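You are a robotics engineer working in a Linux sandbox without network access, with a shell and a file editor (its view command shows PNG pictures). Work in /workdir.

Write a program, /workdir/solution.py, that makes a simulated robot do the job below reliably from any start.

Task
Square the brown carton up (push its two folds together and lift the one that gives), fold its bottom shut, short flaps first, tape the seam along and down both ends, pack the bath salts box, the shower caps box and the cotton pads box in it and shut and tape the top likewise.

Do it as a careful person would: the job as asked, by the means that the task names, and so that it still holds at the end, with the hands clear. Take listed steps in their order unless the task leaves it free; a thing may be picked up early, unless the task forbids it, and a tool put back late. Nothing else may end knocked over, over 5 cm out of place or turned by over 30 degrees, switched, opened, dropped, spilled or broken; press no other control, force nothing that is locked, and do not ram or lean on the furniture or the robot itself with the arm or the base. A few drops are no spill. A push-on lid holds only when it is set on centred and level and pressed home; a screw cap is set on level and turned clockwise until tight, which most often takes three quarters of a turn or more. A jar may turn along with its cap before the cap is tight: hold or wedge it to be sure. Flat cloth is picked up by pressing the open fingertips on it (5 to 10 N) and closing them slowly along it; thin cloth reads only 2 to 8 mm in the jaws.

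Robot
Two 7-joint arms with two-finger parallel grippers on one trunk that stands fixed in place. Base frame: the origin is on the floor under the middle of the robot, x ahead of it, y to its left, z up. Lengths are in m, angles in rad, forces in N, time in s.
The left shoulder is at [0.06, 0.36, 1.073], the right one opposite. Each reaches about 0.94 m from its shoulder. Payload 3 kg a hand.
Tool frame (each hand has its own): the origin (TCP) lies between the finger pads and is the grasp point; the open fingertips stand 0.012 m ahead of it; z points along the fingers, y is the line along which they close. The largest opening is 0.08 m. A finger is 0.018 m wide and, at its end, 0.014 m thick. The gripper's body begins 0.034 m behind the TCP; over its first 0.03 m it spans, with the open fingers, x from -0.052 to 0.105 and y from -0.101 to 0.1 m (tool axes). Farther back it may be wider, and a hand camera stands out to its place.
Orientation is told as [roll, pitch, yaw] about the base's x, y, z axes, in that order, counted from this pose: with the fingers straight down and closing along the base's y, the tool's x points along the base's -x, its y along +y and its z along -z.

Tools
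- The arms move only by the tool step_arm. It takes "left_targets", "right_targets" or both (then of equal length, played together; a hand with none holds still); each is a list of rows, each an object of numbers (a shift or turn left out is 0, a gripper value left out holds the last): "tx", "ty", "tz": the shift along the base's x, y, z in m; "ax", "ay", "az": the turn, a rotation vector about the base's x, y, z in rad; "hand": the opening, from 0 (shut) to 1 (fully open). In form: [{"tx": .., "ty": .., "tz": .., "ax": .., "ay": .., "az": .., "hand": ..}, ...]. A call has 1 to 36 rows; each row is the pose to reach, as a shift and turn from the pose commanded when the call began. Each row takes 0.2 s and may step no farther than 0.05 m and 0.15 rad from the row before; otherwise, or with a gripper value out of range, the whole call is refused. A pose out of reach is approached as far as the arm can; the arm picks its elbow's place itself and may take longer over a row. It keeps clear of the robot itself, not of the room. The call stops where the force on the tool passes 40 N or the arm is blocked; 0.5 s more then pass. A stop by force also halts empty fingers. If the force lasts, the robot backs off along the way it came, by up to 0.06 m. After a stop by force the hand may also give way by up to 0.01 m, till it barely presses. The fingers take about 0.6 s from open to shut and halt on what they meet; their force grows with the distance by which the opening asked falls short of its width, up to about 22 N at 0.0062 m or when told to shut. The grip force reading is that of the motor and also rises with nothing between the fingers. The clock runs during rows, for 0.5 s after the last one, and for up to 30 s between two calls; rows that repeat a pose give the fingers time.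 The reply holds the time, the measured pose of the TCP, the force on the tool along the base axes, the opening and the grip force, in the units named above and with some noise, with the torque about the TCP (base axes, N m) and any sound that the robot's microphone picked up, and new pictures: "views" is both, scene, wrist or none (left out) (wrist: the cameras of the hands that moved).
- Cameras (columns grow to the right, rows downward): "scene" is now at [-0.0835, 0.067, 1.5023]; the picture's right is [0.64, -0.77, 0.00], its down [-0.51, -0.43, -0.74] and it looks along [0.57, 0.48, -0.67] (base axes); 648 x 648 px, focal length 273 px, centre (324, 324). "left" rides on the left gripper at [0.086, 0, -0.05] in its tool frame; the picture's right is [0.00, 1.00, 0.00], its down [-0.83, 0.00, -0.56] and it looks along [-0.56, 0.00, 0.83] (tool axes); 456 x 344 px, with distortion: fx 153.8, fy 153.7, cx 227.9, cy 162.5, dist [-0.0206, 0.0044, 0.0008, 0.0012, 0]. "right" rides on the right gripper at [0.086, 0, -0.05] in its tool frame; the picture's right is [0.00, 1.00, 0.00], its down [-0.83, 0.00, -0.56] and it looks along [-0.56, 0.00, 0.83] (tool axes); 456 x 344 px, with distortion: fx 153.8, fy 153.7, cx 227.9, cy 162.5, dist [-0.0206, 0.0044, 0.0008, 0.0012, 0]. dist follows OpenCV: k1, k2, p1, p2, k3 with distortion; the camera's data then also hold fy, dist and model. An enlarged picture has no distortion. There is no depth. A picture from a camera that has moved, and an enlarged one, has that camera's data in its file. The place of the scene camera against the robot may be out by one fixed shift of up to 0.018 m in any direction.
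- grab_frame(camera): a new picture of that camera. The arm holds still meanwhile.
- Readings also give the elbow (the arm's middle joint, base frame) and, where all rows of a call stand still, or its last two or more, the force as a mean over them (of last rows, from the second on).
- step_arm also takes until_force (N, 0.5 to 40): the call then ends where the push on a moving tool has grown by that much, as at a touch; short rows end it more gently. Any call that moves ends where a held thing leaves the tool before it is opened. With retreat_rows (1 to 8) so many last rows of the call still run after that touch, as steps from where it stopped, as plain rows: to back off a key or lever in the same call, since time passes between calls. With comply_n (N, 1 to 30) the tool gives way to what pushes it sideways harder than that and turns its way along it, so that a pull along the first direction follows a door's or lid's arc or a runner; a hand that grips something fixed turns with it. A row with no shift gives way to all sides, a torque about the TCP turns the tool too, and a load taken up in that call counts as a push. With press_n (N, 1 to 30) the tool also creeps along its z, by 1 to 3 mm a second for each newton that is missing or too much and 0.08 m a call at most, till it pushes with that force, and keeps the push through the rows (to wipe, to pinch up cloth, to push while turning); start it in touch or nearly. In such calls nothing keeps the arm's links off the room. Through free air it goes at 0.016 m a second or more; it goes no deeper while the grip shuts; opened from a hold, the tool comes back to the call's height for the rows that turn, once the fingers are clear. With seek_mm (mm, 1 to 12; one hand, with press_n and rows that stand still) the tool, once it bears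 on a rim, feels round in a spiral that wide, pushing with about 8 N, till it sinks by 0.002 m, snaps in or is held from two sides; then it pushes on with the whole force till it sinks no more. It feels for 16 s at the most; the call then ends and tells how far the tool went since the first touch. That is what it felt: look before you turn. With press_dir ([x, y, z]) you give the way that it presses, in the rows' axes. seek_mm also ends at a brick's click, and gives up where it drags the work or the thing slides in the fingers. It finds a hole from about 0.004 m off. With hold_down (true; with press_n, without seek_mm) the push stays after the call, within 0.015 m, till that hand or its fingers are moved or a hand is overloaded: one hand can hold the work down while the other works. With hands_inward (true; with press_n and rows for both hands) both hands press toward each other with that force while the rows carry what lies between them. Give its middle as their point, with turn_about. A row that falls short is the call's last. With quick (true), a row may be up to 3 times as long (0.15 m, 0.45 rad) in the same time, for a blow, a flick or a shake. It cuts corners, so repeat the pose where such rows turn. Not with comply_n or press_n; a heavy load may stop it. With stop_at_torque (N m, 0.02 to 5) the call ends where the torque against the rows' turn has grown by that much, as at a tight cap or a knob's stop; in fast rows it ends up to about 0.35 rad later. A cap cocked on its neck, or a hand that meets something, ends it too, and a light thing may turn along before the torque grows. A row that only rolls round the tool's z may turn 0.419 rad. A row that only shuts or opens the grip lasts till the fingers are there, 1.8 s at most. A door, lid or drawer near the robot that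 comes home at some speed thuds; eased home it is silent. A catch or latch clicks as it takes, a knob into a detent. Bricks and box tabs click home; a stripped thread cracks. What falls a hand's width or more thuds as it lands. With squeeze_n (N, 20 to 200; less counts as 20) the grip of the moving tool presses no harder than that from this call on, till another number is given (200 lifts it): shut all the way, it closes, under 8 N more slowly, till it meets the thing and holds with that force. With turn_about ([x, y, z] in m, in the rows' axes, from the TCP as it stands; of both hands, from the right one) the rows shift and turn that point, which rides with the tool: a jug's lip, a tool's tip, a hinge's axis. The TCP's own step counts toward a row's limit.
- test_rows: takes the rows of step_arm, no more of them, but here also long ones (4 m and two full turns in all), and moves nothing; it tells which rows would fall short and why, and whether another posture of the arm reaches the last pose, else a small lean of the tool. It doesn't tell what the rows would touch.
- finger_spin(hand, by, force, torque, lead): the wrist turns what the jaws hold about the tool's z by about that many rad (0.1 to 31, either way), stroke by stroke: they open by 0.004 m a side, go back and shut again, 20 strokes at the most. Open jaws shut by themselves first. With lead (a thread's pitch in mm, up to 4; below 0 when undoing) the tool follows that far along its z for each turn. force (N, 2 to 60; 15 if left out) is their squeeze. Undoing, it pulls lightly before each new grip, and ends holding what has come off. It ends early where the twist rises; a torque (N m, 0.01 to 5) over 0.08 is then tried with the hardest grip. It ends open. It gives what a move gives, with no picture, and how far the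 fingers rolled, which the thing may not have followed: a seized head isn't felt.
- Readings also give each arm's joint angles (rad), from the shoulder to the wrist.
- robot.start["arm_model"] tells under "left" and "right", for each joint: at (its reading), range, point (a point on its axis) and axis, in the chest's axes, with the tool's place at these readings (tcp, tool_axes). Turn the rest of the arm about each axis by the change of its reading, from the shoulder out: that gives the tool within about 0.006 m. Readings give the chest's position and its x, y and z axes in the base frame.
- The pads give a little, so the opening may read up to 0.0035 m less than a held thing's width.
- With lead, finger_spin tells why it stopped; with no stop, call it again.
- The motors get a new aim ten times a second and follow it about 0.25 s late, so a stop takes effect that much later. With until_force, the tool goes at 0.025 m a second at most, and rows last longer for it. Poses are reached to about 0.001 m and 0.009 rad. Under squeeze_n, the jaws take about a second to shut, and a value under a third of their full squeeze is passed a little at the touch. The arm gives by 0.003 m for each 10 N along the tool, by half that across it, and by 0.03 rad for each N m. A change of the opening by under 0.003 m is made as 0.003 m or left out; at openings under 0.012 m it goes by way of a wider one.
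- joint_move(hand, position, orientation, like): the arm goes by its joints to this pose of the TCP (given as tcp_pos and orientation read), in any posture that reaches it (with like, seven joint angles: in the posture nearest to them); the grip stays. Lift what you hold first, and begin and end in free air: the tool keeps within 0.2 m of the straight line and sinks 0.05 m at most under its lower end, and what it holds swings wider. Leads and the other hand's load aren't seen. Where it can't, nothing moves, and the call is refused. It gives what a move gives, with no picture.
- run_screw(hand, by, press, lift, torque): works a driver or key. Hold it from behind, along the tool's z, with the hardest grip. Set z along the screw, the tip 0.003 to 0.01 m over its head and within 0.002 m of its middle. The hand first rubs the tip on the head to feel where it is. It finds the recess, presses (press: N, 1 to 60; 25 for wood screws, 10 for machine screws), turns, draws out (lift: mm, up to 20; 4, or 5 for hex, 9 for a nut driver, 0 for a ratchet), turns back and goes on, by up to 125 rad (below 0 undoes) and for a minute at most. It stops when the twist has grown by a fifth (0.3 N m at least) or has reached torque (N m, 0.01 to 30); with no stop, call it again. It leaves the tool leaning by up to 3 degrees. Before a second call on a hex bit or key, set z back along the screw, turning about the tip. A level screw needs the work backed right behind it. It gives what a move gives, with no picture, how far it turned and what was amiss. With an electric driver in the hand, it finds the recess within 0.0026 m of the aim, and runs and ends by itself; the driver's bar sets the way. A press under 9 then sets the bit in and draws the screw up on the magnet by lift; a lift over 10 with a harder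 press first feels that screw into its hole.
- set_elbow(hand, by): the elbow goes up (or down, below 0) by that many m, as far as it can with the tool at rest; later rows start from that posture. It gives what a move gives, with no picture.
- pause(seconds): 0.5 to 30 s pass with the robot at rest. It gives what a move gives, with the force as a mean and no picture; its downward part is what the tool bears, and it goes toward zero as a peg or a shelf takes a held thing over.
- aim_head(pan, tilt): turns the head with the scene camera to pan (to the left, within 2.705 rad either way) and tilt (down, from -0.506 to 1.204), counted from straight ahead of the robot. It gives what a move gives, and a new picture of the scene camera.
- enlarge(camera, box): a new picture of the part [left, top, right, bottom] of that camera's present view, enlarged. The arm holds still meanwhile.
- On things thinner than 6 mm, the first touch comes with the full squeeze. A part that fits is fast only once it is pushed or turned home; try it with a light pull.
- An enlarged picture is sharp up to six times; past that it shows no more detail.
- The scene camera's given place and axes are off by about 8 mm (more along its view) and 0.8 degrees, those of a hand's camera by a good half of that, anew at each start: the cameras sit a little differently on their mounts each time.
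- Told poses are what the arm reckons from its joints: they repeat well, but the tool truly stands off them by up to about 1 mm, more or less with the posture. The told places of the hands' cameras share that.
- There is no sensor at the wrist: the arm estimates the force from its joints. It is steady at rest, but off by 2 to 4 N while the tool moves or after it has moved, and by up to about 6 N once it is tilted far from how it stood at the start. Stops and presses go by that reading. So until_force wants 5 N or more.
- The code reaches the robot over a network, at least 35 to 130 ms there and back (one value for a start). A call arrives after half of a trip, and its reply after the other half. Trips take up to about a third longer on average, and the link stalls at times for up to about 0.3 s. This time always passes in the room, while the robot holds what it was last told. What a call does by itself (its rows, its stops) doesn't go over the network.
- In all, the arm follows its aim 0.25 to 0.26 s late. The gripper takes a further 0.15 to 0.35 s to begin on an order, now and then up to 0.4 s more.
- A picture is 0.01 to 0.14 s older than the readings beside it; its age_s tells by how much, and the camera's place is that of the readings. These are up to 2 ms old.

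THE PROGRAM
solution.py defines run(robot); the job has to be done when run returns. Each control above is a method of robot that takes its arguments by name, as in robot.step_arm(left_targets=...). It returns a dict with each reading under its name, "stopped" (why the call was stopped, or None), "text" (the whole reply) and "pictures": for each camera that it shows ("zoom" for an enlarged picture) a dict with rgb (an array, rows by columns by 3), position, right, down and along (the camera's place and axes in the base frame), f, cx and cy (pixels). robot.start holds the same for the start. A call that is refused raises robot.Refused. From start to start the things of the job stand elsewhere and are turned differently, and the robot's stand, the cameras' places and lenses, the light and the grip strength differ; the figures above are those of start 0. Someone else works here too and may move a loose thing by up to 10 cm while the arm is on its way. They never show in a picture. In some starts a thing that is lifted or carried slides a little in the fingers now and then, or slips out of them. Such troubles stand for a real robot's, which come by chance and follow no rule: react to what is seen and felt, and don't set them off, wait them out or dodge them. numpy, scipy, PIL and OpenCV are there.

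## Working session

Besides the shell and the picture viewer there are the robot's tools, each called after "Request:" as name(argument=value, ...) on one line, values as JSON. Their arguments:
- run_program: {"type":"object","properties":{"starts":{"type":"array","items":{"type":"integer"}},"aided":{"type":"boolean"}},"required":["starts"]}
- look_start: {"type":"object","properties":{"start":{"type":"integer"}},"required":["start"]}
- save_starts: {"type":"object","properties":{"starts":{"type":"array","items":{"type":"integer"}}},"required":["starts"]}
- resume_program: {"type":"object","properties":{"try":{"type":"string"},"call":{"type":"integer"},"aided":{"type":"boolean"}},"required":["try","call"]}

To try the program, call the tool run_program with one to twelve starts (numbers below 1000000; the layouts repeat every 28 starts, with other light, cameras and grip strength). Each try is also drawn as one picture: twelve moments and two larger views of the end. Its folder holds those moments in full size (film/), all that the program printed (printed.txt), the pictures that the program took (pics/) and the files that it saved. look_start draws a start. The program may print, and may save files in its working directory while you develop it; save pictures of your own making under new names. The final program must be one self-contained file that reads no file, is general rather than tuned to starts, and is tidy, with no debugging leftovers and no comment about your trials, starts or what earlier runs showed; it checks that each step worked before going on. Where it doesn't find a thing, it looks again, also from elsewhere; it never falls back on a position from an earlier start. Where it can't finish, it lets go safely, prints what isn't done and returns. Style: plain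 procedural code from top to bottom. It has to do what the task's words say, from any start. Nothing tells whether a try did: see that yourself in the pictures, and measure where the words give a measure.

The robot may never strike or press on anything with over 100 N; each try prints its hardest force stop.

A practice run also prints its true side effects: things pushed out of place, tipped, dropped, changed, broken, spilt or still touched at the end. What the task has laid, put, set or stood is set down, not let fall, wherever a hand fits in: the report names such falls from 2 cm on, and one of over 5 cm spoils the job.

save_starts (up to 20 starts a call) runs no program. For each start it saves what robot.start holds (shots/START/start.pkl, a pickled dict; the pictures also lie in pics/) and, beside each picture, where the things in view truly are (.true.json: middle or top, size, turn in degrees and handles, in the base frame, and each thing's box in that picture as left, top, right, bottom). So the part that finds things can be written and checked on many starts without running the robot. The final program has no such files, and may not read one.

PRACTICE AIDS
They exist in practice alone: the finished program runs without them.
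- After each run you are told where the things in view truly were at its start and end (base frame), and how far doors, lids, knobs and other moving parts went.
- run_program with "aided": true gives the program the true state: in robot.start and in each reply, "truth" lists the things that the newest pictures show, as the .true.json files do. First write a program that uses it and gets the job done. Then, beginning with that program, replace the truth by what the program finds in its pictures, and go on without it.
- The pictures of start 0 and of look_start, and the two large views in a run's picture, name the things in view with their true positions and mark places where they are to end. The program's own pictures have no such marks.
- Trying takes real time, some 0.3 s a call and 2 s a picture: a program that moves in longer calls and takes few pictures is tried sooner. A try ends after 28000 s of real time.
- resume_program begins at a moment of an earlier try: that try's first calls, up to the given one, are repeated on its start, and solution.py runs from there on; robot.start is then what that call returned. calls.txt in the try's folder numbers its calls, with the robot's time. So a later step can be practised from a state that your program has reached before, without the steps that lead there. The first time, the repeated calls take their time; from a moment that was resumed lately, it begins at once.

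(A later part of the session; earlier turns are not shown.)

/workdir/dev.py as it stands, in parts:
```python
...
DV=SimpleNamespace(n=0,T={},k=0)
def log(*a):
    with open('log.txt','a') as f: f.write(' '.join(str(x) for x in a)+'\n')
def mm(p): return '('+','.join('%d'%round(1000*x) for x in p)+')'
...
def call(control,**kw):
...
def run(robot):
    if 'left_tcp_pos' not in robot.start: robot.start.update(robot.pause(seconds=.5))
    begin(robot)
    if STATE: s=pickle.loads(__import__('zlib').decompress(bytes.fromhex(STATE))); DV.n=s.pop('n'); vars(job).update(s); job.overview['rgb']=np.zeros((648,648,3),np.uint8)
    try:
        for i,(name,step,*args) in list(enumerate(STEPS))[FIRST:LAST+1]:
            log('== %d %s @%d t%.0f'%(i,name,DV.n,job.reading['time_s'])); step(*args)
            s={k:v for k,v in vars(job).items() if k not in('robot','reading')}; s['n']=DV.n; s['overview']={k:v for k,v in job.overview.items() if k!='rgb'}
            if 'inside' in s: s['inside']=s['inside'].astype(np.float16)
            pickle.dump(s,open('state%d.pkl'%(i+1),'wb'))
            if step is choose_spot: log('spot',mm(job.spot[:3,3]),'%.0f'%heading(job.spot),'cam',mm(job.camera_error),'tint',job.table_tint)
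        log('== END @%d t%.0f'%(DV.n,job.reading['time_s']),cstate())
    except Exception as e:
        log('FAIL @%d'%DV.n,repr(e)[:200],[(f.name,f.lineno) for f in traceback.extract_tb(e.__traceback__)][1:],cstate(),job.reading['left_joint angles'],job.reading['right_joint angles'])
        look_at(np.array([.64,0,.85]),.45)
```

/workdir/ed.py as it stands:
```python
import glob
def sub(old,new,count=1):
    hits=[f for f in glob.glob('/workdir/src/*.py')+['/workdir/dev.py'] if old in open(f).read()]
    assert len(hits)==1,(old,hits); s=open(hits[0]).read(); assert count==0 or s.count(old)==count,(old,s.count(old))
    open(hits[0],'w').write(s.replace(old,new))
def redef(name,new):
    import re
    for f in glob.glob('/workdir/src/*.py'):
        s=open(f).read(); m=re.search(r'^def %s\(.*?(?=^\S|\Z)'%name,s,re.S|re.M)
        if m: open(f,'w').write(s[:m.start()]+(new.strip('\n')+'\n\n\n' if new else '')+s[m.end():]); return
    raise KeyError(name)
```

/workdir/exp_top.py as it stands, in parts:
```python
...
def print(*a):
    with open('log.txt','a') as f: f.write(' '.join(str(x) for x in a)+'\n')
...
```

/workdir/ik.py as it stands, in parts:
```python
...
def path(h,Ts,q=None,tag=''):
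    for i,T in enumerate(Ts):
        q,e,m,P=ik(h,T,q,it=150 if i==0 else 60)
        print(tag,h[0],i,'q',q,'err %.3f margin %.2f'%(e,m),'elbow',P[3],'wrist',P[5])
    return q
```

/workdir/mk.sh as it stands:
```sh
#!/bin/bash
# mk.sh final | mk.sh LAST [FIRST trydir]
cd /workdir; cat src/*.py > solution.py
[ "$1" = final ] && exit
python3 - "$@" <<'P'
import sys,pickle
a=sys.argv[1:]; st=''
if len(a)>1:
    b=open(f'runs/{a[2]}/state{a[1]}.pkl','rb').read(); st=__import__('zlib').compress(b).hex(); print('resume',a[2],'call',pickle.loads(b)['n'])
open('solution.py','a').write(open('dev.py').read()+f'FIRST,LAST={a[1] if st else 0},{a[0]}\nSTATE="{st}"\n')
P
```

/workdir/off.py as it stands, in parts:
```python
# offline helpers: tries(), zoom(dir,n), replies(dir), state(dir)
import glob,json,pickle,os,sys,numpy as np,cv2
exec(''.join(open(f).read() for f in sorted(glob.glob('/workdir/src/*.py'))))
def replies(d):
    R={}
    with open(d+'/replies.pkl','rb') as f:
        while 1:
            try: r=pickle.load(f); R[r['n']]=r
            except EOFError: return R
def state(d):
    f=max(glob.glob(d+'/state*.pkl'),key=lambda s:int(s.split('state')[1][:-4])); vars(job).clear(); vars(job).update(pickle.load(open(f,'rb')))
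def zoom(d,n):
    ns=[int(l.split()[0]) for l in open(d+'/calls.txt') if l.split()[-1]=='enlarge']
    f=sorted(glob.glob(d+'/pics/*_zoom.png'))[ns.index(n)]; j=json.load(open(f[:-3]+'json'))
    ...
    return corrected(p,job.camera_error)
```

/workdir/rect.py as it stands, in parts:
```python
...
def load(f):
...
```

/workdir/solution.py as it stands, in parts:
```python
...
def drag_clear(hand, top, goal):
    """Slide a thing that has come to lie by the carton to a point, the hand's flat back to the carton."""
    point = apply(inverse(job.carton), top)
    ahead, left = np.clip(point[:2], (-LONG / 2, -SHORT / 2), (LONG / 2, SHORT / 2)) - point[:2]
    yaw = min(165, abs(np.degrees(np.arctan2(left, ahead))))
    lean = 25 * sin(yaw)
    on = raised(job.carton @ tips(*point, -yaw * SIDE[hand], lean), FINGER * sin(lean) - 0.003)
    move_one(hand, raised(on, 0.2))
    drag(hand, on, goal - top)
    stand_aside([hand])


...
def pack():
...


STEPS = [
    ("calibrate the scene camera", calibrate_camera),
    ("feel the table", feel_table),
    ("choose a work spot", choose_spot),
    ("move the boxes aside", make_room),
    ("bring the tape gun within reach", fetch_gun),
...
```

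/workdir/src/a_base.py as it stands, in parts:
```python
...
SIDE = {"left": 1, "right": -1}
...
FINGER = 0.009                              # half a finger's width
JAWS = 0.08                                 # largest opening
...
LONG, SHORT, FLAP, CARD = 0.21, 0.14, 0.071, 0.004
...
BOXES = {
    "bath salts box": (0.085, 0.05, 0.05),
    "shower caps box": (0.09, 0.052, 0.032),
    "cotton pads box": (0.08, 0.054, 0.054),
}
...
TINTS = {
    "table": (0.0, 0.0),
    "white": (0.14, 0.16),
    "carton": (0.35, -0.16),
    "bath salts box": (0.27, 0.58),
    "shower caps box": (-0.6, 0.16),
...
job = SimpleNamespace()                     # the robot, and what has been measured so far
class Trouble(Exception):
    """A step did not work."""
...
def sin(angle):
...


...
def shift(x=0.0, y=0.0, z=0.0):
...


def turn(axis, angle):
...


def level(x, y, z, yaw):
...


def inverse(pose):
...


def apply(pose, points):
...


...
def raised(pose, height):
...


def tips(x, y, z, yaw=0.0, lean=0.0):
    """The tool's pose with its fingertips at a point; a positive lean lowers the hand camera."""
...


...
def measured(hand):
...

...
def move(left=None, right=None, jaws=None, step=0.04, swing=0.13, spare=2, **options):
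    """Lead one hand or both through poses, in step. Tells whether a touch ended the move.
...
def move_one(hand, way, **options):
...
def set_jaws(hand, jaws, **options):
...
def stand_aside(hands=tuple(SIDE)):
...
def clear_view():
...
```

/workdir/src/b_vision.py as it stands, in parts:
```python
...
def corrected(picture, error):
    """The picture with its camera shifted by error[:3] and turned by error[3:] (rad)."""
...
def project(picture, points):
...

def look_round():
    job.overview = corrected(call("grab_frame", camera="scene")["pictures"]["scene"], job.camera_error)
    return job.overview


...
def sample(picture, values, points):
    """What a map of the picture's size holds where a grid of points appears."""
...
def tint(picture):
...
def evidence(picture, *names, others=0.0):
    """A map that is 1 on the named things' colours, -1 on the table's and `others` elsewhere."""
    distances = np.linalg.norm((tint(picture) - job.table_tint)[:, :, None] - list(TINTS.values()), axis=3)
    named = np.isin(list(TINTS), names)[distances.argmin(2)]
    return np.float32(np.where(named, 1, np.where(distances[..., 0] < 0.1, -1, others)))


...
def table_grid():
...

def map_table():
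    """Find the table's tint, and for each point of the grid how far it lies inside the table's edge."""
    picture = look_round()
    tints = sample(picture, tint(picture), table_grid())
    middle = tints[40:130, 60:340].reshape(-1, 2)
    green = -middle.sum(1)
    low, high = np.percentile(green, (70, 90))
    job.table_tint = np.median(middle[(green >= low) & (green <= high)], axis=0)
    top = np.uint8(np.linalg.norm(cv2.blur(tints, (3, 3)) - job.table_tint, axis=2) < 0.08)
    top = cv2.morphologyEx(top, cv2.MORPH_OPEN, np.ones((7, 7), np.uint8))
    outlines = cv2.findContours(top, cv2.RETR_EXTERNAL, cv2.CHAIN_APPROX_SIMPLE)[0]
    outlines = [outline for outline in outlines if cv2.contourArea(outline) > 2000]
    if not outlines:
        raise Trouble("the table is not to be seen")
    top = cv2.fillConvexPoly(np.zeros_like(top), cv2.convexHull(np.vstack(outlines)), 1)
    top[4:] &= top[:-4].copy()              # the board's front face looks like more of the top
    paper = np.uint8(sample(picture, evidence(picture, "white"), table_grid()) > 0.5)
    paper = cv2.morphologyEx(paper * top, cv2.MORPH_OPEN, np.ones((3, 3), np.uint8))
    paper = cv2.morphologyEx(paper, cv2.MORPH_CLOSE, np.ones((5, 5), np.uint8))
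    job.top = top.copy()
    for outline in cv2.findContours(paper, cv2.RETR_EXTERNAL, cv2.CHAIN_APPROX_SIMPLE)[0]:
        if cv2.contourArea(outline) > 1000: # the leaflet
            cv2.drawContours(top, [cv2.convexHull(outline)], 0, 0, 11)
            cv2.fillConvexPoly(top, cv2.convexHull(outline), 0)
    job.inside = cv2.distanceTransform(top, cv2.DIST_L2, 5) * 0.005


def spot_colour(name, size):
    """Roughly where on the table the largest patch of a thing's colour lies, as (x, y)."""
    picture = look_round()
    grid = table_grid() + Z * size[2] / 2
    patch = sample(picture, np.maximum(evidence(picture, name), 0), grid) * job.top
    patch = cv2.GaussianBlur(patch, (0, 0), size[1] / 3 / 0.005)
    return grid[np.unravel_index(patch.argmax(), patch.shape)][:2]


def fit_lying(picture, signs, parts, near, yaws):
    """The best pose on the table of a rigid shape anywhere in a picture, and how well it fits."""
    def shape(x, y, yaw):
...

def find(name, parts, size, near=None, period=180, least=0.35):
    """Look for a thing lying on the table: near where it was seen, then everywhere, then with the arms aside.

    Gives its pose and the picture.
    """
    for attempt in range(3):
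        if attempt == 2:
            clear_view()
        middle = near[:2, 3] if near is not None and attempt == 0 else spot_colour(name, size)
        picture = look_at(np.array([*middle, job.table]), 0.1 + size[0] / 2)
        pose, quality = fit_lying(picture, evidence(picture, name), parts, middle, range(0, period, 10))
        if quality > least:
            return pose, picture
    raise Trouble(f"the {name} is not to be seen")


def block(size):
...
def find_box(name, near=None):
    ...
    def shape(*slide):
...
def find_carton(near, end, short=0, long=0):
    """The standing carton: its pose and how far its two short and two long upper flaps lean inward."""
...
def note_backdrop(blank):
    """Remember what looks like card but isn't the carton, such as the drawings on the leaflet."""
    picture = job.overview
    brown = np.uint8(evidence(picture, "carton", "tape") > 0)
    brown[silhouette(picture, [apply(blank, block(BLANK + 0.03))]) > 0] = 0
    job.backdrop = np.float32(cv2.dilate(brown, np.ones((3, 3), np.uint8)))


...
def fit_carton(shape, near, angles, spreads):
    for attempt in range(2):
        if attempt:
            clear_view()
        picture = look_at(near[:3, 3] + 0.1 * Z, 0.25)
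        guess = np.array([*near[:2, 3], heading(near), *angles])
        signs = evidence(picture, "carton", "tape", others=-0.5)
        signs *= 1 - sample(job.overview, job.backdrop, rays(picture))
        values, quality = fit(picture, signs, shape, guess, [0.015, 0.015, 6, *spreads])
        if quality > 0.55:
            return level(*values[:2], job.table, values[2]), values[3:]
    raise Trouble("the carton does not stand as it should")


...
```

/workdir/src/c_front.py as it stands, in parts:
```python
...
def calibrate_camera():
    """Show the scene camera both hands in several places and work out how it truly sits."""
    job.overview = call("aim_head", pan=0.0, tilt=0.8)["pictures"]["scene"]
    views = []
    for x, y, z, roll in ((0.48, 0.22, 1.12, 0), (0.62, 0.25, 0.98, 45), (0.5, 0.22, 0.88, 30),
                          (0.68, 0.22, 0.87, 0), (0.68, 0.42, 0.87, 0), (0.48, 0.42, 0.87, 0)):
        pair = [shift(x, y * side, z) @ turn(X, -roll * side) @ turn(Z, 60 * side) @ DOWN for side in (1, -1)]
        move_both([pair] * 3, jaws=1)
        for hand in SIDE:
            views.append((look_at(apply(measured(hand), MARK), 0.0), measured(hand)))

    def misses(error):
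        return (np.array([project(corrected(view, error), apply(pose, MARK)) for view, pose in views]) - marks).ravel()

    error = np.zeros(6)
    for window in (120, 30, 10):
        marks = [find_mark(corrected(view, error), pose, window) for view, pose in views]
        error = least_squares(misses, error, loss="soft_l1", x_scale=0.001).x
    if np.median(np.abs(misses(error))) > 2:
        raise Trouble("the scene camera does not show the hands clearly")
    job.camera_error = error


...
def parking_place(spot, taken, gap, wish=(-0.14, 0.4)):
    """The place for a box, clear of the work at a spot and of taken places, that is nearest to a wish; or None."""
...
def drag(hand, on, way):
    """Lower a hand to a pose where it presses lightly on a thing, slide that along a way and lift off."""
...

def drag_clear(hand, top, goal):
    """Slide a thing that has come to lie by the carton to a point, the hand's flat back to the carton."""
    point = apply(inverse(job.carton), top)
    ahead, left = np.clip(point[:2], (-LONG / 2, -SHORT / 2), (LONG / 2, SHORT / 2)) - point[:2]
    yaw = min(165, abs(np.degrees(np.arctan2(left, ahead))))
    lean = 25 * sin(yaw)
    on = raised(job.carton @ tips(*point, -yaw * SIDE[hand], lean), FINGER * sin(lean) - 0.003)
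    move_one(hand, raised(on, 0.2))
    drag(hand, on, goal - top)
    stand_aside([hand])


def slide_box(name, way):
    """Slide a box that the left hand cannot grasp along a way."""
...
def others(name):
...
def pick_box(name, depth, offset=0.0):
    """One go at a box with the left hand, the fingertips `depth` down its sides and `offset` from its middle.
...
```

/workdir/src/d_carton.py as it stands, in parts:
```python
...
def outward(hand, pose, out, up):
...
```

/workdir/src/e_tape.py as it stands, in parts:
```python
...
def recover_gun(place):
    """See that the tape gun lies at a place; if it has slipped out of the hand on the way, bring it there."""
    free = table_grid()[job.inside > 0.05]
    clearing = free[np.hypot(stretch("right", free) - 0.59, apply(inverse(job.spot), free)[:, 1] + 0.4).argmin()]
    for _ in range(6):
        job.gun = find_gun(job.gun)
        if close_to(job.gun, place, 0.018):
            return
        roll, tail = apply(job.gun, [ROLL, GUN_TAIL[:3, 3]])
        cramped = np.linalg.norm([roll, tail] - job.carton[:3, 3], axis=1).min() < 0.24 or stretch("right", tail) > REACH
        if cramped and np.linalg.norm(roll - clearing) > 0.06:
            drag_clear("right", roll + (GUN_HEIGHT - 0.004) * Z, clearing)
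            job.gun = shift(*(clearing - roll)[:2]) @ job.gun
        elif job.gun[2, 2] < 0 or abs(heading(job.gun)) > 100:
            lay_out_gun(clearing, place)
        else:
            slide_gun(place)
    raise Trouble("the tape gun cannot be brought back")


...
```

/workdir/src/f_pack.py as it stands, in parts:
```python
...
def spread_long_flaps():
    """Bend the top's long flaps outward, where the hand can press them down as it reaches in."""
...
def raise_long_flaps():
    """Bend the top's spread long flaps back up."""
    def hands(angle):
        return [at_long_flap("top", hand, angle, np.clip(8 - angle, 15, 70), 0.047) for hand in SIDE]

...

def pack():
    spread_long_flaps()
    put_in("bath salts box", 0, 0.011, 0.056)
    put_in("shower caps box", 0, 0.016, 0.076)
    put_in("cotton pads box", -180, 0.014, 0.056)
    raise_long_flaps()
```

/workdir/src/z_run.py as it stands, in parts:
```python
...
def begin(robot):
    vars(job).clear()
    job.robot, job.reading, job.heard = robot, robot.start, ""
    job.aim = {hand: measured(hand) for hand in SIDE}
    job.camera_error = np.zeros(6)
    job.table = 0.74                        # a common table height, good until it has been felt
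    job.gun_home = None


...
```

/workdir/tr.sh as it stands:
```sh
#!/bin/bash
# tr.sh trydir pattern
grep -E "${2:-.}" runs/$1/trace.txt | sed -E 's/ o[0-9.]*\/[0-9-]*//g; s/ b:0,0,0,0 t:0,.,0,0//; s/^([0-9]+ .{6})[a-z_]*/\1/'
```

```bash
cd /workdir && cat > /tmp/t.py <<'E'
from off import *
np.set_printoptions(precision=2,suppress=True)
out={k:[] for k in list(BOXES)+['brown carton']}
for s in range(28):
    S=pickle.load(open(f'shots/{s}/start.pkl','rb'))
    for h in SIDE:
        p=S['pictures'][h]; p={**p,**{k:np.array(p[k]) for k in('position','right','down','along')}}
        T=json.load(open(f'shots/{s}/pics/000_{h}.true.json'))['things']
        t=tint(p); job.table=.74
        g=sample(p,t,table_grid())[40:130,60:340].reshape(-1,2); g=g[g.any(1)]
        green=-g.sum(1); lo,hi=np.percentile(green,(70,90)); tt=np.median(g[(green>=lo)&(green<=hi)],0)
        for x in T:
            if x['name'] in out:
                c=np.array(x['centre']); c[2]=x['foot_top_z'][1]
                pts=apply(level(*c,x['yaw']),[[(a*x['size'][0],b*x['size'][1],0) for a in np.linspace(-.35,.35,9)] for b in np.linspace(-.3,.3,7)])
                v=sample(p,t,pts).reshape(-1,2)
                if v.any(1).all(): out[x['name']].append(np.median(v,0)-tt)
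for k,v in out.items():
    v=np.array(v); print(k,len(v),np.percentile(v,(10,50,90),axis=0).tolist().__repr__()[:0],*np.percentile(v,(10,50,90),axis=0),TINTS.get(k,TINTS['carton']))
E
python3 - < /tmp/t.py
```

```text
bath salts box 51  [0.2  0.38] [0.25 0.47] [0.3  0.55] (0.27, 0.58)
shower caps box 50  [-0.48  0.1 ] [-0.35  0.16] [-0.22  0.22] (-0.6, 0.16)
cotton pads box 53  [0.35 0.18] [0.41 0.23] [0.48 0.29] (0.48, 0.26)
brown carton 34  [ 0.31 -0.25] [ 0.34 -0.16] [ 0.38 -0.09] (0.35, -0.16)
```

```bash
cd /workdir && cp -r src src_066 && python3 - <<'E'
from ed import *
redef('look_round','''
def photograph(control, camera, **arguments):
    (picture,) = call(control, camera=camera, **arguments)["pictures"].values()
    return {**corrected(picture, job.camera_error * (camera == "scene")), "camera": camera}


def look_round(camera="scene"):
    job.overview[camera] = photograph("grab_frame", camera)
    return job.overview[camera]
''')
redef('look_at','''
def look_at(point, radius, camera="scene"):
    """An enlarged picture of what lies within a radius of a point."""
    whole = job.overview[camera]
    size = np.array(whole["rgb"].shape[1::-1])
    depth = (point - whole["position"]) @ whole["along"]
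    half = np.clip(radius * whole["f"] / depth, size.max() / 12, size.min() / 2)
    middle = np.clip(project(whole, point), half, size - half)
    return photograph("enlarge", camera, box=np.concatenate([middle - half, middle + half]).tolist())
''')
sub('''    distances = np.linalg.norm((tint(picture) - job.table_tint)[:, :, None] - list(TINTS.values()), axis=3)
''','''    tints = tint(picture) - job.table_tint[picture["camera"]]
    distances = np.linalg.norm(tints[:, :, None] - list(TINTS.values()), axis=3)
''')
sub('job.table_tint = np.median(middle','job.table_tint["scene"] = np.median(middle')
sub('(3, 3)) - job.table_tint, axis','(3, 3)) - job.table_tint["scene"], axis')
redef('spot_colour','''
def match_hand_cameras():
    """Find the table's tint in the hands' cameras too."""
    for hand in SIDE:
        picture = look_round(hand)
        tints = sample(picture, tint(picture), table_grid())
        job.table_tint[hand] = np.median(tints[(job.inside > 0.02) & tints.any(2)], axis=0)


def spot_colour(name, size, camera):
    """Roughly where on the table the largest patch of a thing's colour lies, and how full that patch is."""
    picture = look_round(camera)
    patch = sample(picture, np.maximum(evidence(picture, name), 0), table_grid() + Z * size[2] / 2) * job.top
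    patch = cv2.GaussianBlur(patch, (0, 0), size[1] / 3 / 0.005)
    return table_grid()[np.unravel_index(patch.argmax(), patch.shape)], patch.max()
''')
redef('find','''
def find(name, parts, size, near=None, period=180, least=0.35):
    """Look for a thing lying on the table. Gives its pose and the picture.

    It is sought near where it was seen, then everywhere, then with the arms aside, then from each hand.
    """
    for attempt, camera in enumerate(("scene", "scene", "scene", "left", "right")):
        if attempt == 2:
            clear_view()
        middle = near[:3, 3] if near is not None and attempt == 0 else spot_colour(name, size, camera)[0]
        picture = look_at(np.array([*middle[:2], job.table]), 0.1 + size[0] / 2, camera)
        pose, quality = fit_lying(picture, evidence(picture, name), parts, middle[:2], range(0, period, 10))
        if quality > least:
            return pose, picture
    raise Trouble(f"the {name} is not to be seen")
''')
sub('    picture = job.overview\n','    picture = job.overview["scene"]\n')
sub('sample(job.overview, job.backdrop','sample(job.overview["scene"], job.backdrop')
sub('job.overview = call("aim_head"','job.overview["scene"] = call("aim_head"')
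sub('''            map_table()
            note_backdrop(blank)
''','''            map_table()
            match_hand_cameras()
            note_backdrop(blank)
''')
sub('    job.camera_error = np.zeros(6)\n','    job.camera_error, job.overview, job.table_tint = np.zeros(6), {}, {}\n')
sub("job.overview['rgb']=np.zeros((648,648,3),np.uint8)","job.overview={'scene':{**job.overview,'camera':'scene','rgb':np.zeros((648,648,3),np.uint8)}}; job.table_tint=job.table_tint if isinstance(job.table_tint,dict) else dict.fromkeys(('scene',*SIDE),job.table_tint)")
sub("job.overview.items()","job.overview['scene'].items()")
sub("'tint',job.table_tint","'tint',*job.table_tint.values()")

redef('drag_clear','''
def drag_clear(hand, top, goal):
    """Slide a thing that has come to lie by the carton to a point, the hand's flat back to the carton."""
    point = apply(inverse(job.carton), top)
    ahead, left = np.clip(point[:2], (-LONG / 2, -SHORT / 2), (LONG / 2, SHORT / 2)) - point[:2]
    yaw = min(165, abs(np.degrees(np.arctan2(left, ahead))))
    lean = 25 * sin(yaw)
    on = raised(job.carton @ tips(*point, -yaw * SIDE[hand], lean), FINGER * sin(lean) - 0.003)
    round_the_flap = max(0.0, 0.17 - abs(point[1])) * sin(yaw)
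    move_one(hand, [outward(hand, on, round_the_flap, up) for up in (0.2, 0.05)])
    drag(hand, on, goal - top)
    stand_aside([hand])
''')
redef('put_in','''
def settle_in(name, end, top):
    """Look into the carton from above an end. Tells whether a box lies in it; if it lies askew, slide it home."""
    home = end @ shift(0.051, 0, top)
    point, fullness = spot_colour(name, (*BOXES[name][:2], 2 * top), "left")
    ahead, left, _ = apply(inverse(end), point)
    if fullness < 0.15 or abs(ahead) > LONG / 2 or abs(left) > SHORT / 2:
        return False
    if np.linalg.norm(point[:2] - home[:2, 3]) > 0.022:
        on = end @ tips(np.clip(ahead, 0.005, 0.041), np.clip(left, -0.04, 0.04), top - 0.003)
        drag("left", on, (end @ tips(0.041, 0, 0) - on)[:3, 3])
    return True


def put_in(name, yaw, depth, height, top):
    """Set a box into the far (yaw 0) or near (yaw -180) end, the fingertips going down to a height."""
    for _ in range(8):
        job.carton = find_carton(job.carton, "top", long=-45)[0]
        job.boxes[name] = box = find_box(name, job.boxes[name])
        ahead, left, _ = apply(inverse(job.carton), box[:3, 3])
        if left < 0.24 and (place := parking_place(job.carton, others(name), 0.09, (ahead, left))) is not None:
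            drag_clear("left", box[:3, 3] + BOXES[name][2] * Z, place)
            job.boxes[name] = None
            continue
        end = job.carton @ turn(Z, yaw)
        beside, above, inside = job.carton @ tips(0, 0.2, 0.22, yaw / 2), end @ tips(0.041, 0, 0.22), end @ tips(0.041, 0, height)
        with suppress(Slipped):
            if pick_box(name, depth, 0.01):
                move([raised(job.aim["left"], 0.06), beside, above], step=0.03)
                move(raised(inside, 0.05), step=0.015)
                move(inside, step=0.006)
        if (inverse(job.carton) @ measured("left"))[1, 3] < 0.15:
            set_jaws("left", (BOXES[name][1] + 0.012) / JAWS)
            move([above, above], step=0.02)
            if settle_in(name, end, top):
                del job.boxes[name]
            move([above, beside])
        stand_aside(["left"])
        if name not in job.boxes:
            return
    raise Trouble(f"the {name} cannot be put in")
''')
sub('0.011, 0.056)','0.011, 0.056, 0.058)')
sub('0.016, 0.076)','0.016, 0.076, 0.09)')
sub('0.014, 0.056)','0.014, 0.056, 0.062)')
E
cat > /tmp/t.py <<'E'
from off import *
for d in sorted(glob.glob('runs/066_*'))+sorted(glob.glob('runs/059_*')):
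    R=replies(d)
    if not os.path.exists(d+'/state12.pkl'): continue
    s=pickle.load(open(d+'/state12.pkl','rb')); T=R[s['n']]['truth']
    print(d[5:],*[(n[:4],(apply(inverse(s['carton']),T[n]['centre'])[:2]*1000).round().tolist(),round(1000*(T[n]['foot_top_z'][1]-s['table'])),T[n]['tilt']) for n in BOXES])
E
python3 - < /tmp/t.py
```

```text
066_start29 ('bath', [52.0, -1.0], 58, 0) ('show', [49.0, 1.0], 90, 0) ('cott', [-48.0, -3.0], 62, 0)
066_start30 ('bath', [51.0, -0.0], 58, 0) ('show', [49.0, 1.0], 90, 0) ('cott', [-47.0, -2.0], 62, 0)
066_start33 ('bath', [51.0, -1.0], 58, 0) ('show', [50.0, 1.0], 90, 0) ('cott', [-50.0, -3.0], 62, 0)
066_start37 ('bath', [51.0, 1.0], 57, 0) ('show', [51.0, 1.0], 89, 0) ('cott', [-49.0, -0.0], 61, 0)
066_start38 ('bath', [51.0, -1.0], 58, 0) ('show', [49.0, -0.0], 90, 0) ('cott', [-50.0, -1.0], 62, 0)
066_start39 ('bath', [51.0, -1.0], 58, 0) ('show', [50.0, -0.0], 90, 0) ('cott', [-51.0, -4.0], 62, 0)
066_start40 ('bath', [52.0, -0.0], 58, 0) ('show', [50.0, 2.0], 90, 0) ('cott', [-49.0, -1.0], 62, 0)
066_start41 ('bath', [49.0, -1.0], 57, 0) ('show', [50.0, -0.0], 89, 0) ('cott', [-44.0, -4.0], 61, 0)
066_start48 ('bath', [51.0, -1.0], 57, 0) ('show', [49.0, -0.0], 89, 0) ('cott', [-49.0, -4.0], 61, 0)
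059_start28 ('bath', [52.0, -1.0], 58, 0) ('show', [48.0, 1.0], 90, 0) ('cott', [-47.0, -5.0], 62, 0)
059_start31 ('bath', [50.0, -2.0], 59, 0) ('show', [49.0, 0.0], 91, 0) ('cott', [-50.0, -6.0], 63, 0)
059_start32 ('bath', [49.0, -0.0], 58, 0) ('show', [50.0, 2.0], 90, 0) ('cott', [-50.0, -1.0], 62, 0)
059_start34 ('bath', [53.0, -1.0], 57, 0) ('show', [51.0, -0.0], 89, 0) ('cott', [-48.0, -3.0], 61, 0)
059_start35 ('bath', [49.0, -0.0], 58, 0) ('show', [43.0, 44.0], 108, 67) ('cott', [-45.0, -2.0], 62, 0)
059_start36 ('bath', [51.0, -2.0], 58, 0) ('show', [49.0, -1.0], 90, 0) ('cott', [-49.0, -2.0], 62, 0)
059_start46 ('bath', [50.0, -0.0], 58, 0) ('show', [48.0, 1.0], 90, 0) ('cott', [-45.0, -2.0], 62, 0)
059_start51 ('bath', [49.0, -1.0], 58, 0) ('show', [48.0, 0.0], 90, 0) ('cott', [-48.0, -2.0], 62, 0)
059_start53 ('bath', [50.0, -2.0], 58, 0) ('show', [49.0, 0.0], 90, 0) ('cott', [-50.0, -1.0], 62, 0)
059_start55 ('bath', [52.0, -3.0], 57, 0) ('show', [50.0, -2.0], 89, 0) ('cott', [-48.0, -2.0], 61, 0)
```

```bash
cd /workdir && sed -n '/== 11/,$p' runs/059_start35/log.txt | cut -c1-200; cat runs/059_start35/printed.txt | head; cat > /tmp/t.py <<'E'
from off import *
R=replies('runs/059_start35'); n=max(R); print(R[n]['truth']['shower caps box']); print(R[226]['truth']['shower caps box']);print(R[n]['truth']['inside'])
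E
python3 - < /tmp/t.py; ls runs/059_start35/fit_2[2-9]*
```

```text
== 11 pack the three boxes @193 t407
200 CARTON (634,-1) -0 q0.97 [ -2.   1.   0. -46. -45.] err(1,-1) -0.1 w93 b:91,92,90,90 t:0,0,-46,-47
201 bath s (646,401) 0 q0.72 err(2,1) 0.5 z-1.0
203 bath s (646,401) 0 q0.67 err(2,1) 0.5 z-1.0
215 CARTON (634,0) 0 q0.89 [ -2.   1.   0. -45. -45.] err(1,0) 0.0 w93 b:90,92,90,90 t:0,0,-46,-47
216 shower (531,400) 0 q0.66 err(1,1) 0.1 z-1.0
218 shower (531,400) 0 q0.64 err(1,1) 0.2 z-1.0
   [223] heard: thud / stopped in row 17 (left hand): the held thing left the tool
225 CARTON (634,-1) 0 q0.89 [ -2.   0.   0. -46. -44.] err(1,-1) 0.0 w93 b:90,92,90,90 t:0,0,-46,-47
228 shower (653,161) 5 q0.66 err(2,0) -0.4 z-1.0
230 shower (652,162) 6 q0.67 err(1,1) 0.6 z-1.0
242 CARTON (642,-52) 2 q0.80 [ -2.   1. -10. -71. -45.] err(1,0) 0.1 w93 b:90,92,90,90 t:0,0,-46,-73
243 cotton (579,300) -1 q0.76 err(1,1) 0.5 z-1.0
245 cotton (580,300) -1 q0.75 err(2,1) 0.1 z-1.0
257 CARTON (642,-52) 2 q0.80 [ -2.   2.  -0. -71. -46.] err(2,-1) -0.2 w93 b:90,92,90,90 t:0,0,-46,-73
262 CARTON (643,-30) 2 q0.76 [ -2.   1.  -8.  34. -36.] err(1,1) 0.6 w93 b:89,92,90,90 t:0,0,-36,-67
== 12 fold the top shut @262 t540
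270 CARTON (636,-31) -56 q0.69 [-6.  7. -2. -8. 18.] err(3,-1) -57.8 w93 b:89,92,90,90 t:0,-1,-44,-67
277 CARTON (622,-9) -50 q0.72 [ -7.  48.  70. -19.  31.] err(4,-13) -50.4 w93 b:89,92,90,90 t:0,1,-60,-77
285 CARTON (621,3) 1 q0.78 [ -1.  96.  79. -78. -60.] err(2,0) 0.4 w93 b:89,92,90,90 t:0,1,-60,-77
299 CARTON (622,3) 2 q0.75 [-2. 67. 91. 46. 44.] err(3,1) 1.0 w93 b:89,92,90,90 t:0,1,-60,-76
== 13 tape the top @299 t637
300 tape g (727,-582) 7 q0.98 err(-1,-1) -0.0 z-1.0
302 tape g (727,-582) 7 q0.98 err(-1,-1) -0.0 z-1.0
334 CARTON (540,11) 1 q0.68 [  7. 115. 103.  66.  44.] err(3,17) 10.1 w93 b:89,92,90,90 t:0,1,-60,-76
335 tape g (728,-580) 7 q0.98 err(0,-1) -0.1 z-1.0
337 tape g (728,-580) 7 q0.98 err(0,-1) -0.0 z-1.0
368 CARTON (461,36) 8 q0.64 [17. 28. 12. 44. 31.] err(1,41) 28.5 w93 b:89,92,90,90 t:1,1,-60,-76
369 tape g (728,-579) 7 q0.98 err(0,-1) -0.4 z-1.0
371 tape g (728,-579) 7 q0.98 err(0,-1) -0.5 z-1.0
   [394] heard: thud, thud, thud, thud
FAIL @405 Trouble('the carton does not stand as it should') [('tape', 1150), ('find_carton', 485), ('fit_carton', 1325), ('fit_carton', 515)] w93 b:89,92,90,90 t:-6,12,-60,-77 [-0.658, -0.534, 0.244, 
{'name': 'shower caps box', 'centre': [0.232, 0.214, 0.012], 'size': [0.09, 0.052, 0.032], 'yaw': 133.0, 'tilt': 0, 'foot_top_z': [-0.004, 0.028]}
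{'name': 'shower caps box', 'centre': [0.651, 0.161, 0.752], 'size': [0.09, 0.052, 0.032], 'yaw': 5.0, 'tilt': 0, 'foot_top_z': [0.736, 0.768]}
{'name': 'brown carton inside', 'top': [0.697, 0.04, 0.003], 'size': [0.198, 0.128], 'yaw': 109.0}
runs/059_start35/fit_225.jpg
runs/059_start35/fit_226.jpg
runs/059_start35/fit_228.jpg
runs/059_start35/fit_230.jpg
runs/059_start35/fit_242.jpg
runs/059_start35/fit_243.jpg
runs/059_start35/fit_245.jpg
runs/059_start35/fit_257.jpg
runs/059_start35/fit_262.jpg
runs/059_start35/fit_270.jpg
runs/059_start35/fit_277.jpg
runs/059_start35/fit_285.jpg
runs/059_start35/fit_299.jpg
```

```bash
cd /workdir && cat >> dev.py <<'E'
_sc=spot_colour
def spot_colour(name,size,camera):
    p,f=_sc(name,size,camera)
    if camera!='scene':
        t=DV.T.get(name); log(DV.n,'spot',camera,name[:6],mm(p[:2]),'full %.2f'%f,'err'+mm(p[:2]-t['centre'][:2]) if t else '')
    return p,f
E
./mk.sh 12 11 066_start35; cat >> solution.py <<'E'
def _p():
    clear_view(); match_hand_cameras(); log(job.table_tint); stand_aside(); globals()['spread_long_flaps']=lambda:None; pack()
STEPS[11]=("pack",_p)
E
```

```text
resume 066_start35 call 206
```

Request:
resume_program(try="066_start35", call=222, aided=true)

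```text
start 35: the program ran to its end; ended at 640 s after 199 calls; force stops 0; side effects: none; picture: runs/067_start35/film.png
truly, at the start (base frame, m): brown carton middle [0.651, -0.204, 0.737], turned -128.0 degrees; bath salts box middle [0.763, 0.105, 0.761], turned -169.0 degrees; brown carton inside top [0.618, -0.178, 0.809], turned -128.0 degrees; shower caps box middle [0.54, 0.036, 0.752], turned -78.0 degrees; cotton pads box middle [0.686, -0.025, 0.763], turned -30.0 degrees; brown carton back bottom flap middle [0.499, -0.262, 0.746], turned to 0.0 degrees (shut 90.0, open 0.0); brown carton back wall middle [0.564, -0.314, 0.746], turned to 178.0 degrees (shut 90.0, open 0.0); brown carton back top flap middle [0.63, -0.366, 0.746], turned to 0.0 degrees (shut 90.0, open 0.0); brown carton front bottom flap middle [0.586, -0.152, 0.737], turned to 0.0 degrees (shut 90.0, open 0.0); brown carton left bottom flap middle [0.611, -0.127, 0.744], turned to 0.0 degrees (shut 90.0, open 0.0); brown carton left wall middle [0.673, -0.177, 0.744], turned to 2.0 degrees (shut 90.0, open 0.0); brown carton front top flap middle [0.717, -0.257, 0.737], turned to 0.0 degrees (shut 90.0, open 0.0); brown carton left top flap middle [0.736, -0.227, 0.744], turned to 0.0 degrees (shut 90.0, open 0.0); red tape gun middle [0.727, -0.582, 0.765], turned 7.0 degrees
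truly, at the end (base frame, m): brown carton middle [0.663, 0.091, 0.785], turned 179.0 degrees; bath salts box middle [0.666, 0.288, 0.761], turned -169.0 degrees; brown carton inside top [0.664, 0.163, 0.743], turned 179.0 degrees; shower caps box middle [0.53, 0.4, 0.752], turned 0.0 degrees; cotton pads box middle [0.574, 0.3, 0.763], turned 0.0 degrees; brown carton back top flap middle [0.66, 0.264, 0.855], turned to -53.4 degrees (shut 90.0, open 0.0); brown carton right top flap middle [0.554, 0.165, 0.865], turned to -0.0 degrees (shut 90.0, open 0.0); brown carton back wall middle [0.659, 0.235, 0.785], turned to 92.6 degrees (shut 90.0, open 0.0); brown carton right wall middle [0.554, 0.165, 0.785], turned to 87.4 degrees (shut 90.0, open 0.0); brown carton left top flap middle [0.768, 0.162, 0.865], turned to -0.0 degrees (shut 90.0, open 0.0); brown carton right bottom flap middle [0.59, 0.166, 0.741], turned to 90.4 degrees (shut 90.0, open 0.0); brown carton front top flap middle [0.662, 0.066, 0.859], turned to -45.6 degrees (shut 90.0, open 0.0); brown carton back bottom flap middle [0.659, 0.199, 0.738], turned to 90.3 degrees (shut 90.0, open 0.0)
truly, parts that move: brown carton back bottom flap turns from 90 (shut) to 0 (open) degrees: 0 at the start, 0 to 90.4 on the way, 90.3 at the end; brown carton back wall turns from 90 (shut) to 0 (open) degrees: 178 at the start, 46.2 to 178 on the way, 92.6 at the end; brown carton back top flap turns from 90 (shut) to 0 (open) degrees: 0 at the start, -95.1 to 1.3 on the way, -53.4 at the end; brown carton front bottom flap turns from 90 (shut) to 0 (open) degrees: 0 at the start, -0.5 to 90.5 on the way, 90.4 at the end; brown carton left bottom flap turns from 90 (shut) to 0 (open) degrees: 0 at the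 start, 0 to 160.4 on the way, 92.5 at the end; brown carton left wall turns from 90 (shut) to 0 (open) degrees: 2 at the start, 2 to 133.8 on the way, 87.4 at the end; brown carton front top flap turns from 90 (shut) to 0 (open) degrees: 0 at the start, -88.2 to 1.7 on the way, -45.6 at the end; brown carton left top flap turns from 90 (shut) to 0 (open) degrees: 0 at the start, 0 to 0 on the way, -0 at the end
```

```bash
cd /workdir && cut -c1-170 runs/067_start35/log.txt | head -24; ./tr.sh 067_start35 | head -16; ls runs/067_start35/fit* | head -8
```

```text
== 11 pack @206 t449
{'scene': array([-0.097, -0.25 ], dtype=float32), 'left': array([-0.105, -0.276], dtype=float32), 'right': array([-0.11 , -0.265], dtype=float32)}
211 CARTON (632,0) -0 q0.97 [ -2.   1.  -0. -44. -45.]  w93 b:-,-,-,- t:-,0,-46,-46
218 spot left bath s (670,100) full 0.77 err(10,-20)
219 bath s (655,119) 29 q0.67 err(-5,-1) 0.8 z-0.9
   [222] touch
225 CARTON (632,2) -0 q0.97 [ -2.   1.   0. -42. -44.] err(1,-1) 0.4 w93 b:94,91,90,90 t:0,0,-46,-42
233 spot left bath s (670,100) full 0.77 err(10,-20)
234 bath s (655,119) 29 q0.66 err(-5,-1) 1.0 z-0.9
   [237] touch
240 CARTON (629,1) 0 q0.97 [ -2.   1.  -0. -41. -44.] err(1,-1) 0.0 w93 b:94,90,90,90 t:0,0,-46,-42
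248 spot left bath s (670,100) full 0.77 err(10,-20)
249 bath s (655,120) 28 q0.67 err(-5,0) 1.1 z-0.9
257 CARTON (642,169) -15 q0.90 [-15.  -4.  82.  -2.  -0.] err(-5,-11) -20.2 w93 b:93,90,90,90 t:0,0,-46,-41
266 spot left bath s (670,270) full 0.76 err(4,-18)
267 bath s (660,286) 12 q0.53 err(-6,-2) 0.7 z-0.9
275 spot left bath s (675,270) full 0.76 err(9,-18)
276 bath s (660,286) 12 q0.54 err(-6,-2) 0.7 z-0.9
   [278] touch
   [279] stopped in row 2 (left hand): the held thing left the tool
282 spot left bath s (655,275) full 0.66 err(-11,-13)
285 CARTON (663,164) -2 q0.98 [ -1.   1. -13. -40. -45.] err(0,1) 0.3 w93 b:92,90,90,90 t:0,0,-45,-43
292 spot left bath s (670,270) full 0.78 err(4,-18)
293 bath s (659,288) 12 q0.54 err(-7,0) 0.6 z-0.9
207 withdr:247 L(430,500,1162) f(1,-2,-1) R(430,-500,1162) f(0,0,0) 
210 withdr:247 L(500,380,1087) f(2,-1,-1) R(500,-380,1087) f(0,1,-1) w93 b:-,-,-,- t:-,0,-46,-46
215 withdr:247 L(430,500,1162) f(0,-1,-1) R(430,-500,1162) f(1,1,0) w93 b:-,-,-,- t:-,0,-46,-46
220 drag_c:678 L(656,174,848) f(1,-1,-2) R(430,-500,1162) f(1,0,-1) w93 b:94,91,90,90 t:0,0,-46,-46
221 drag:663 L(656,124,837) f(2,0,-3) R(430,-500,1162) f(0,0,-1) w93 b:94,91,90,90 t:0,0,-46,-46
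222 drag:664 L(656,124,811) f(1,-1,1) R(430,-500,1162) f(1,0,0) w93 b:94,91,90,90 t:0,0,-46,-53
223 drag:667 L(656,124,850) f(1,0,-2) R(430,-500,1162) f(1,0,0) w93 b:94,91,90,90 t:0,0,-46,-42
224 withdr:247 L(500,380,1086) f(3,-2,0) R(430,-500,1162) f(2,2,0) w93 b:94,91,90,90 t:0,0,-46,-42
230 withdr:247 L(430,500,1162) f(2,-2,-1) R(430,-500,1162) f(0,0,0) w93 b:94,91,90,90 t:0,0,-46,-42
235 drag_c:678 L(656,178,847) f(2,-1,0) R(430,-500,1162) f(0,1,1) w93 b:94,91,90,90 t:0,0,-46,-42
236 drag:663 L(656,124,837) f(1,-1,0) R(430,-500,1162) f(0,1,0) w93 b:94,91,90,90 t:0,0,-46,-42
237 drag:664 L(656,125,812) f(2,-3,3) R(430,-500,1162) f(0,1,-1) w93 b:94,91,90,90 t:0,0,-46,-53
238 drag:667 L(656,124,852) f(0,-1,-2) R(430,-500,1162) f(0,1,0) w93 b:94,90,90,90 t:0,0,-46,-42
239 withdr:247 L(499,380,1086) f(2,-1,0) R(430,-500,1162) f(0,0,0) w93 b:94,90,90,90 t:0,0,-46,-42
245 withdr:247 L(430,500,1161) f(2,-1,-2) R(430,-500,1162) f(1,0,0) w93 b:94,90,90,90 t:0,0,-46,-42
250 drag_c:678 L(656,177,848) f(0,-2,-1) R(430,-500,1162) f(0,0,0) w93 b:93,90,90,90 t:0,0,-46,-42
runs/067_start35/fit_211.jpg
runs/067_start35/fit_212.jpg
runs/067_start35/fit_214.jpg
runs/067_start35/fit_217.jpg
runs/067_start35/fit_219.jpg
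runs/067_start35/fit_225.jpg
runs/067_start35/fit_227.jpg
runs/067_start35/fit_229.jpg
```

```bash
cd /workdir && python3 - <<'E'
from ed import *
sub('''    round_the_flap = max(0.0, 0.17 - abs(point[1])) * sin(yaw)
    move_one(hand, [outward(hand, on, round_the_flap, up) for up in (0.2, 0.05)])
''','''    move_one(hand, raised(on, 0.2))
''')
sub('np.clip(8 - angle, 15, 70)','np.clip(8 - angle, 15, 55)')
import re
s=open('src/f_pack.py').read()
m=re.search(r'^def raise_long_flaps\(.*?(?=^\S)',s,re.S|re.M); r=m.group(0); s=s.replace(r,''); s=s.replace('def settle_in(',r+'def settle_in(')
open('src/f_pack.py','w').write(s)
redef('put_in','''
def get_ready_for(name):
    """See to it that a box lies clear of the carton and that the long flaps are spread."""
    long = [-20]
    for _ in range(6):
        job.carton, _, long = find_carton(job.carton, "top", long=-25)
        job.boxes[name] = box = find_box(name, job.boxes[name])
        ahead, left, _ = apply(inverse(job.carton), box[:3, 3])
        if left < 0.24 and (place := parking_place(job.carton, others(name), 0.09, (ahead, left))) is not None:
            if left < 0.158:
                raise_long_flaps()
            drag_clear("left", box[:3, 3] + BOXES[name][2] * Z, place)
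            job.boxes[name] = None
        elif max(long) > -25:
            spread_long_flaps()
        else:
            return
    raise Trouble(f"the {name} and the carton are not ready for packing")


def put_in(name, yaw, depth, height, top):
    """Set a box into the far (yaw 0) or near (yaw -180) end.

    It is held `depth` down its sides, the fingertips go down to `height`, and it then reaches up to `top`.
    """
    for _ in range(8):
        get_ready_for(name)
        end = job.carton @ turn(Z, yaw)
        beside, above = job.carton @ tips(0, 0.2, 0.22, yaw / 2), end @ tips(0.041, 0, 0.22)
        with suppress(Slipped):
            if pick_box(name, depth, 0.01):
                move([raised(job.aim["left"], 0.06), beside, above], step=0.03)
                move(end @ tips(0.041, 0, height + 0.05), step=0.015)
                move(end @ tips(0.041, 0, height), step=0.006)
        if (inverse(job.carton) @ measured("left"))[1, 3] < 0.15:
            set_jaws("left", (BOXES[name][1] + 0.012) / JAWS)
            move([above, above], step=0.02)
            if settle_in(name, end, top):
                del job.boxes[name]
            move([above, beside])
        stand_aside(["left"])
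        if name not in job.boxes:
            return
    raise Trouble(f"the {name} cannot be put in")
'''.replace('    long = [-20]\n',''))
sub('''def pack():
    spread_long_flaps()
''','''def pack():
''')
E
./mk.sh 12 11 066_start35; cat >> solution.py <<'E'
def _p():
    clear_view(); match_hand_cameras(); stand_aside(); pack()
STEPS[11]=("pack",_p)
E
```

```text
resume 066_start35 call 206
```

Request:
resume_program(try="066_start35", call=222, aided=true)

```text
start 35: the program ran to its end; ended at 712 s after 132 calls; force stops 0; side effects: none; picture: runs/068_start35/film.png
truly, at the start (base frame, m): brown carton middle [0.651, -0.204, 0.737], turned -128.0 degrees; bath salts box middle [0.763, 0.105, 0.761], turned -169.0 degrees; brown carton inside top [0.618, -0.178, 0.809], turned -128.0 degrees; shower caps box middle [0.54, 0.036, 0.752], turned -78.0 degrees; cotton pads box middle [0.686, -0.025, 0.763], turned -30.0 degrees; brown carton back bottom flap middle [0.499, -0.262, 0.746], turned to 0.0 degrees (shut 90.0, open 0.0); brown carton back wall middle [0.564, -0.314, 0.746], turned to 178.0 degrees (shut 90.0, open 0.0); brown carton back top flap middle [0.63, -0.366, 0.746], turned to 0.0 degrees (shut 90.0, open 0.0); brown carton front bottom flap middle [0.586, -0.152, 0.737], turned to 0.0 degrees (shut 90.0, open 0.0); brown carton left bottom flap middle [0.611, -0.127, 0.744], turned to 0.0 degrees (shut 90.0, open 0.0); brown carton left wall middle [0.673, -0.177, 0.744], turned to 2.0 degrees (shut 90.0, open 0.0); brown carton front top flap middle [0.717, -0.257, 0.737], turned to 0.0 degrees (shut 90.0, open 0.0); brown carton left top flap middle [0.736, -0.227, 0.744], turned to 0.0 degrees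 (shut 90.0, open 0.0); red tape gun middle [0.727, -0.582, 0.765], turned 7.0 degrees
truly, at the end (base frame, m): brown carton middle [0.633, -0.073, 0.785], turned 180.0 degrees; bath salts box middle [0.681, -0.004, 0.768], turned -178.0 degrees; shower caps box middle [0.683, -0.001, 0.809], turned 0.0 degrees; cotton pads box middle [0.584, -0.003, 0.77], turned 179.0 degrees; brown carton back top flap middle [0.627, 0.043, 0.856], turned to 51.8 degrees (shut 90.0, open 0.0); brown carton front top flap middle [0.633, -0.044, 0.855], turned to 52.4 degrees (shut 90.0, open 0.0)
truly, parts that move: brown carton back bottom flap turns from 90 (shut) to 0 (open) degrees: 0 at the start, 0 to 90.3 on the way, 90.1 at the end; brown carton back wall turns from 90 (shut) to 0 (open) degrees: 178 at the start, 92.6 to 178 on the way, 92.6 at the end; brown carton back top flap turns from 90 (shut) to 0 (open) degrees: 0 at the start, -88.8 to 90 on the way, 51.8 at the end; brown carton front bottom flap turns from 90 (shut) to 0 (open) degrees: 0 at the start, 0 to 90.4 on the way, 90.1 at the end; brown carton left bottom flap turns from 90 (shut) to 0 (open) degrees: 0 at the start, 0 to 94.4 on the way, 89.8 at the end; brown carton left wall turns from 90 (shut) to 0 (open) degrees: 2 at the start, 2 to 87.4 on the way, 87.4 at the end; brown carton front top flap turns from 90 (shut) to 0 (open) degrees: 0 at the start, -88.9 to 90 on the way, 52.4 at the end; brown carton left top flap turns from 90 (shut) to 0 (open) degrees: 0 at the start, 0 to 93.3 on the way, 88.6 at the end
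```

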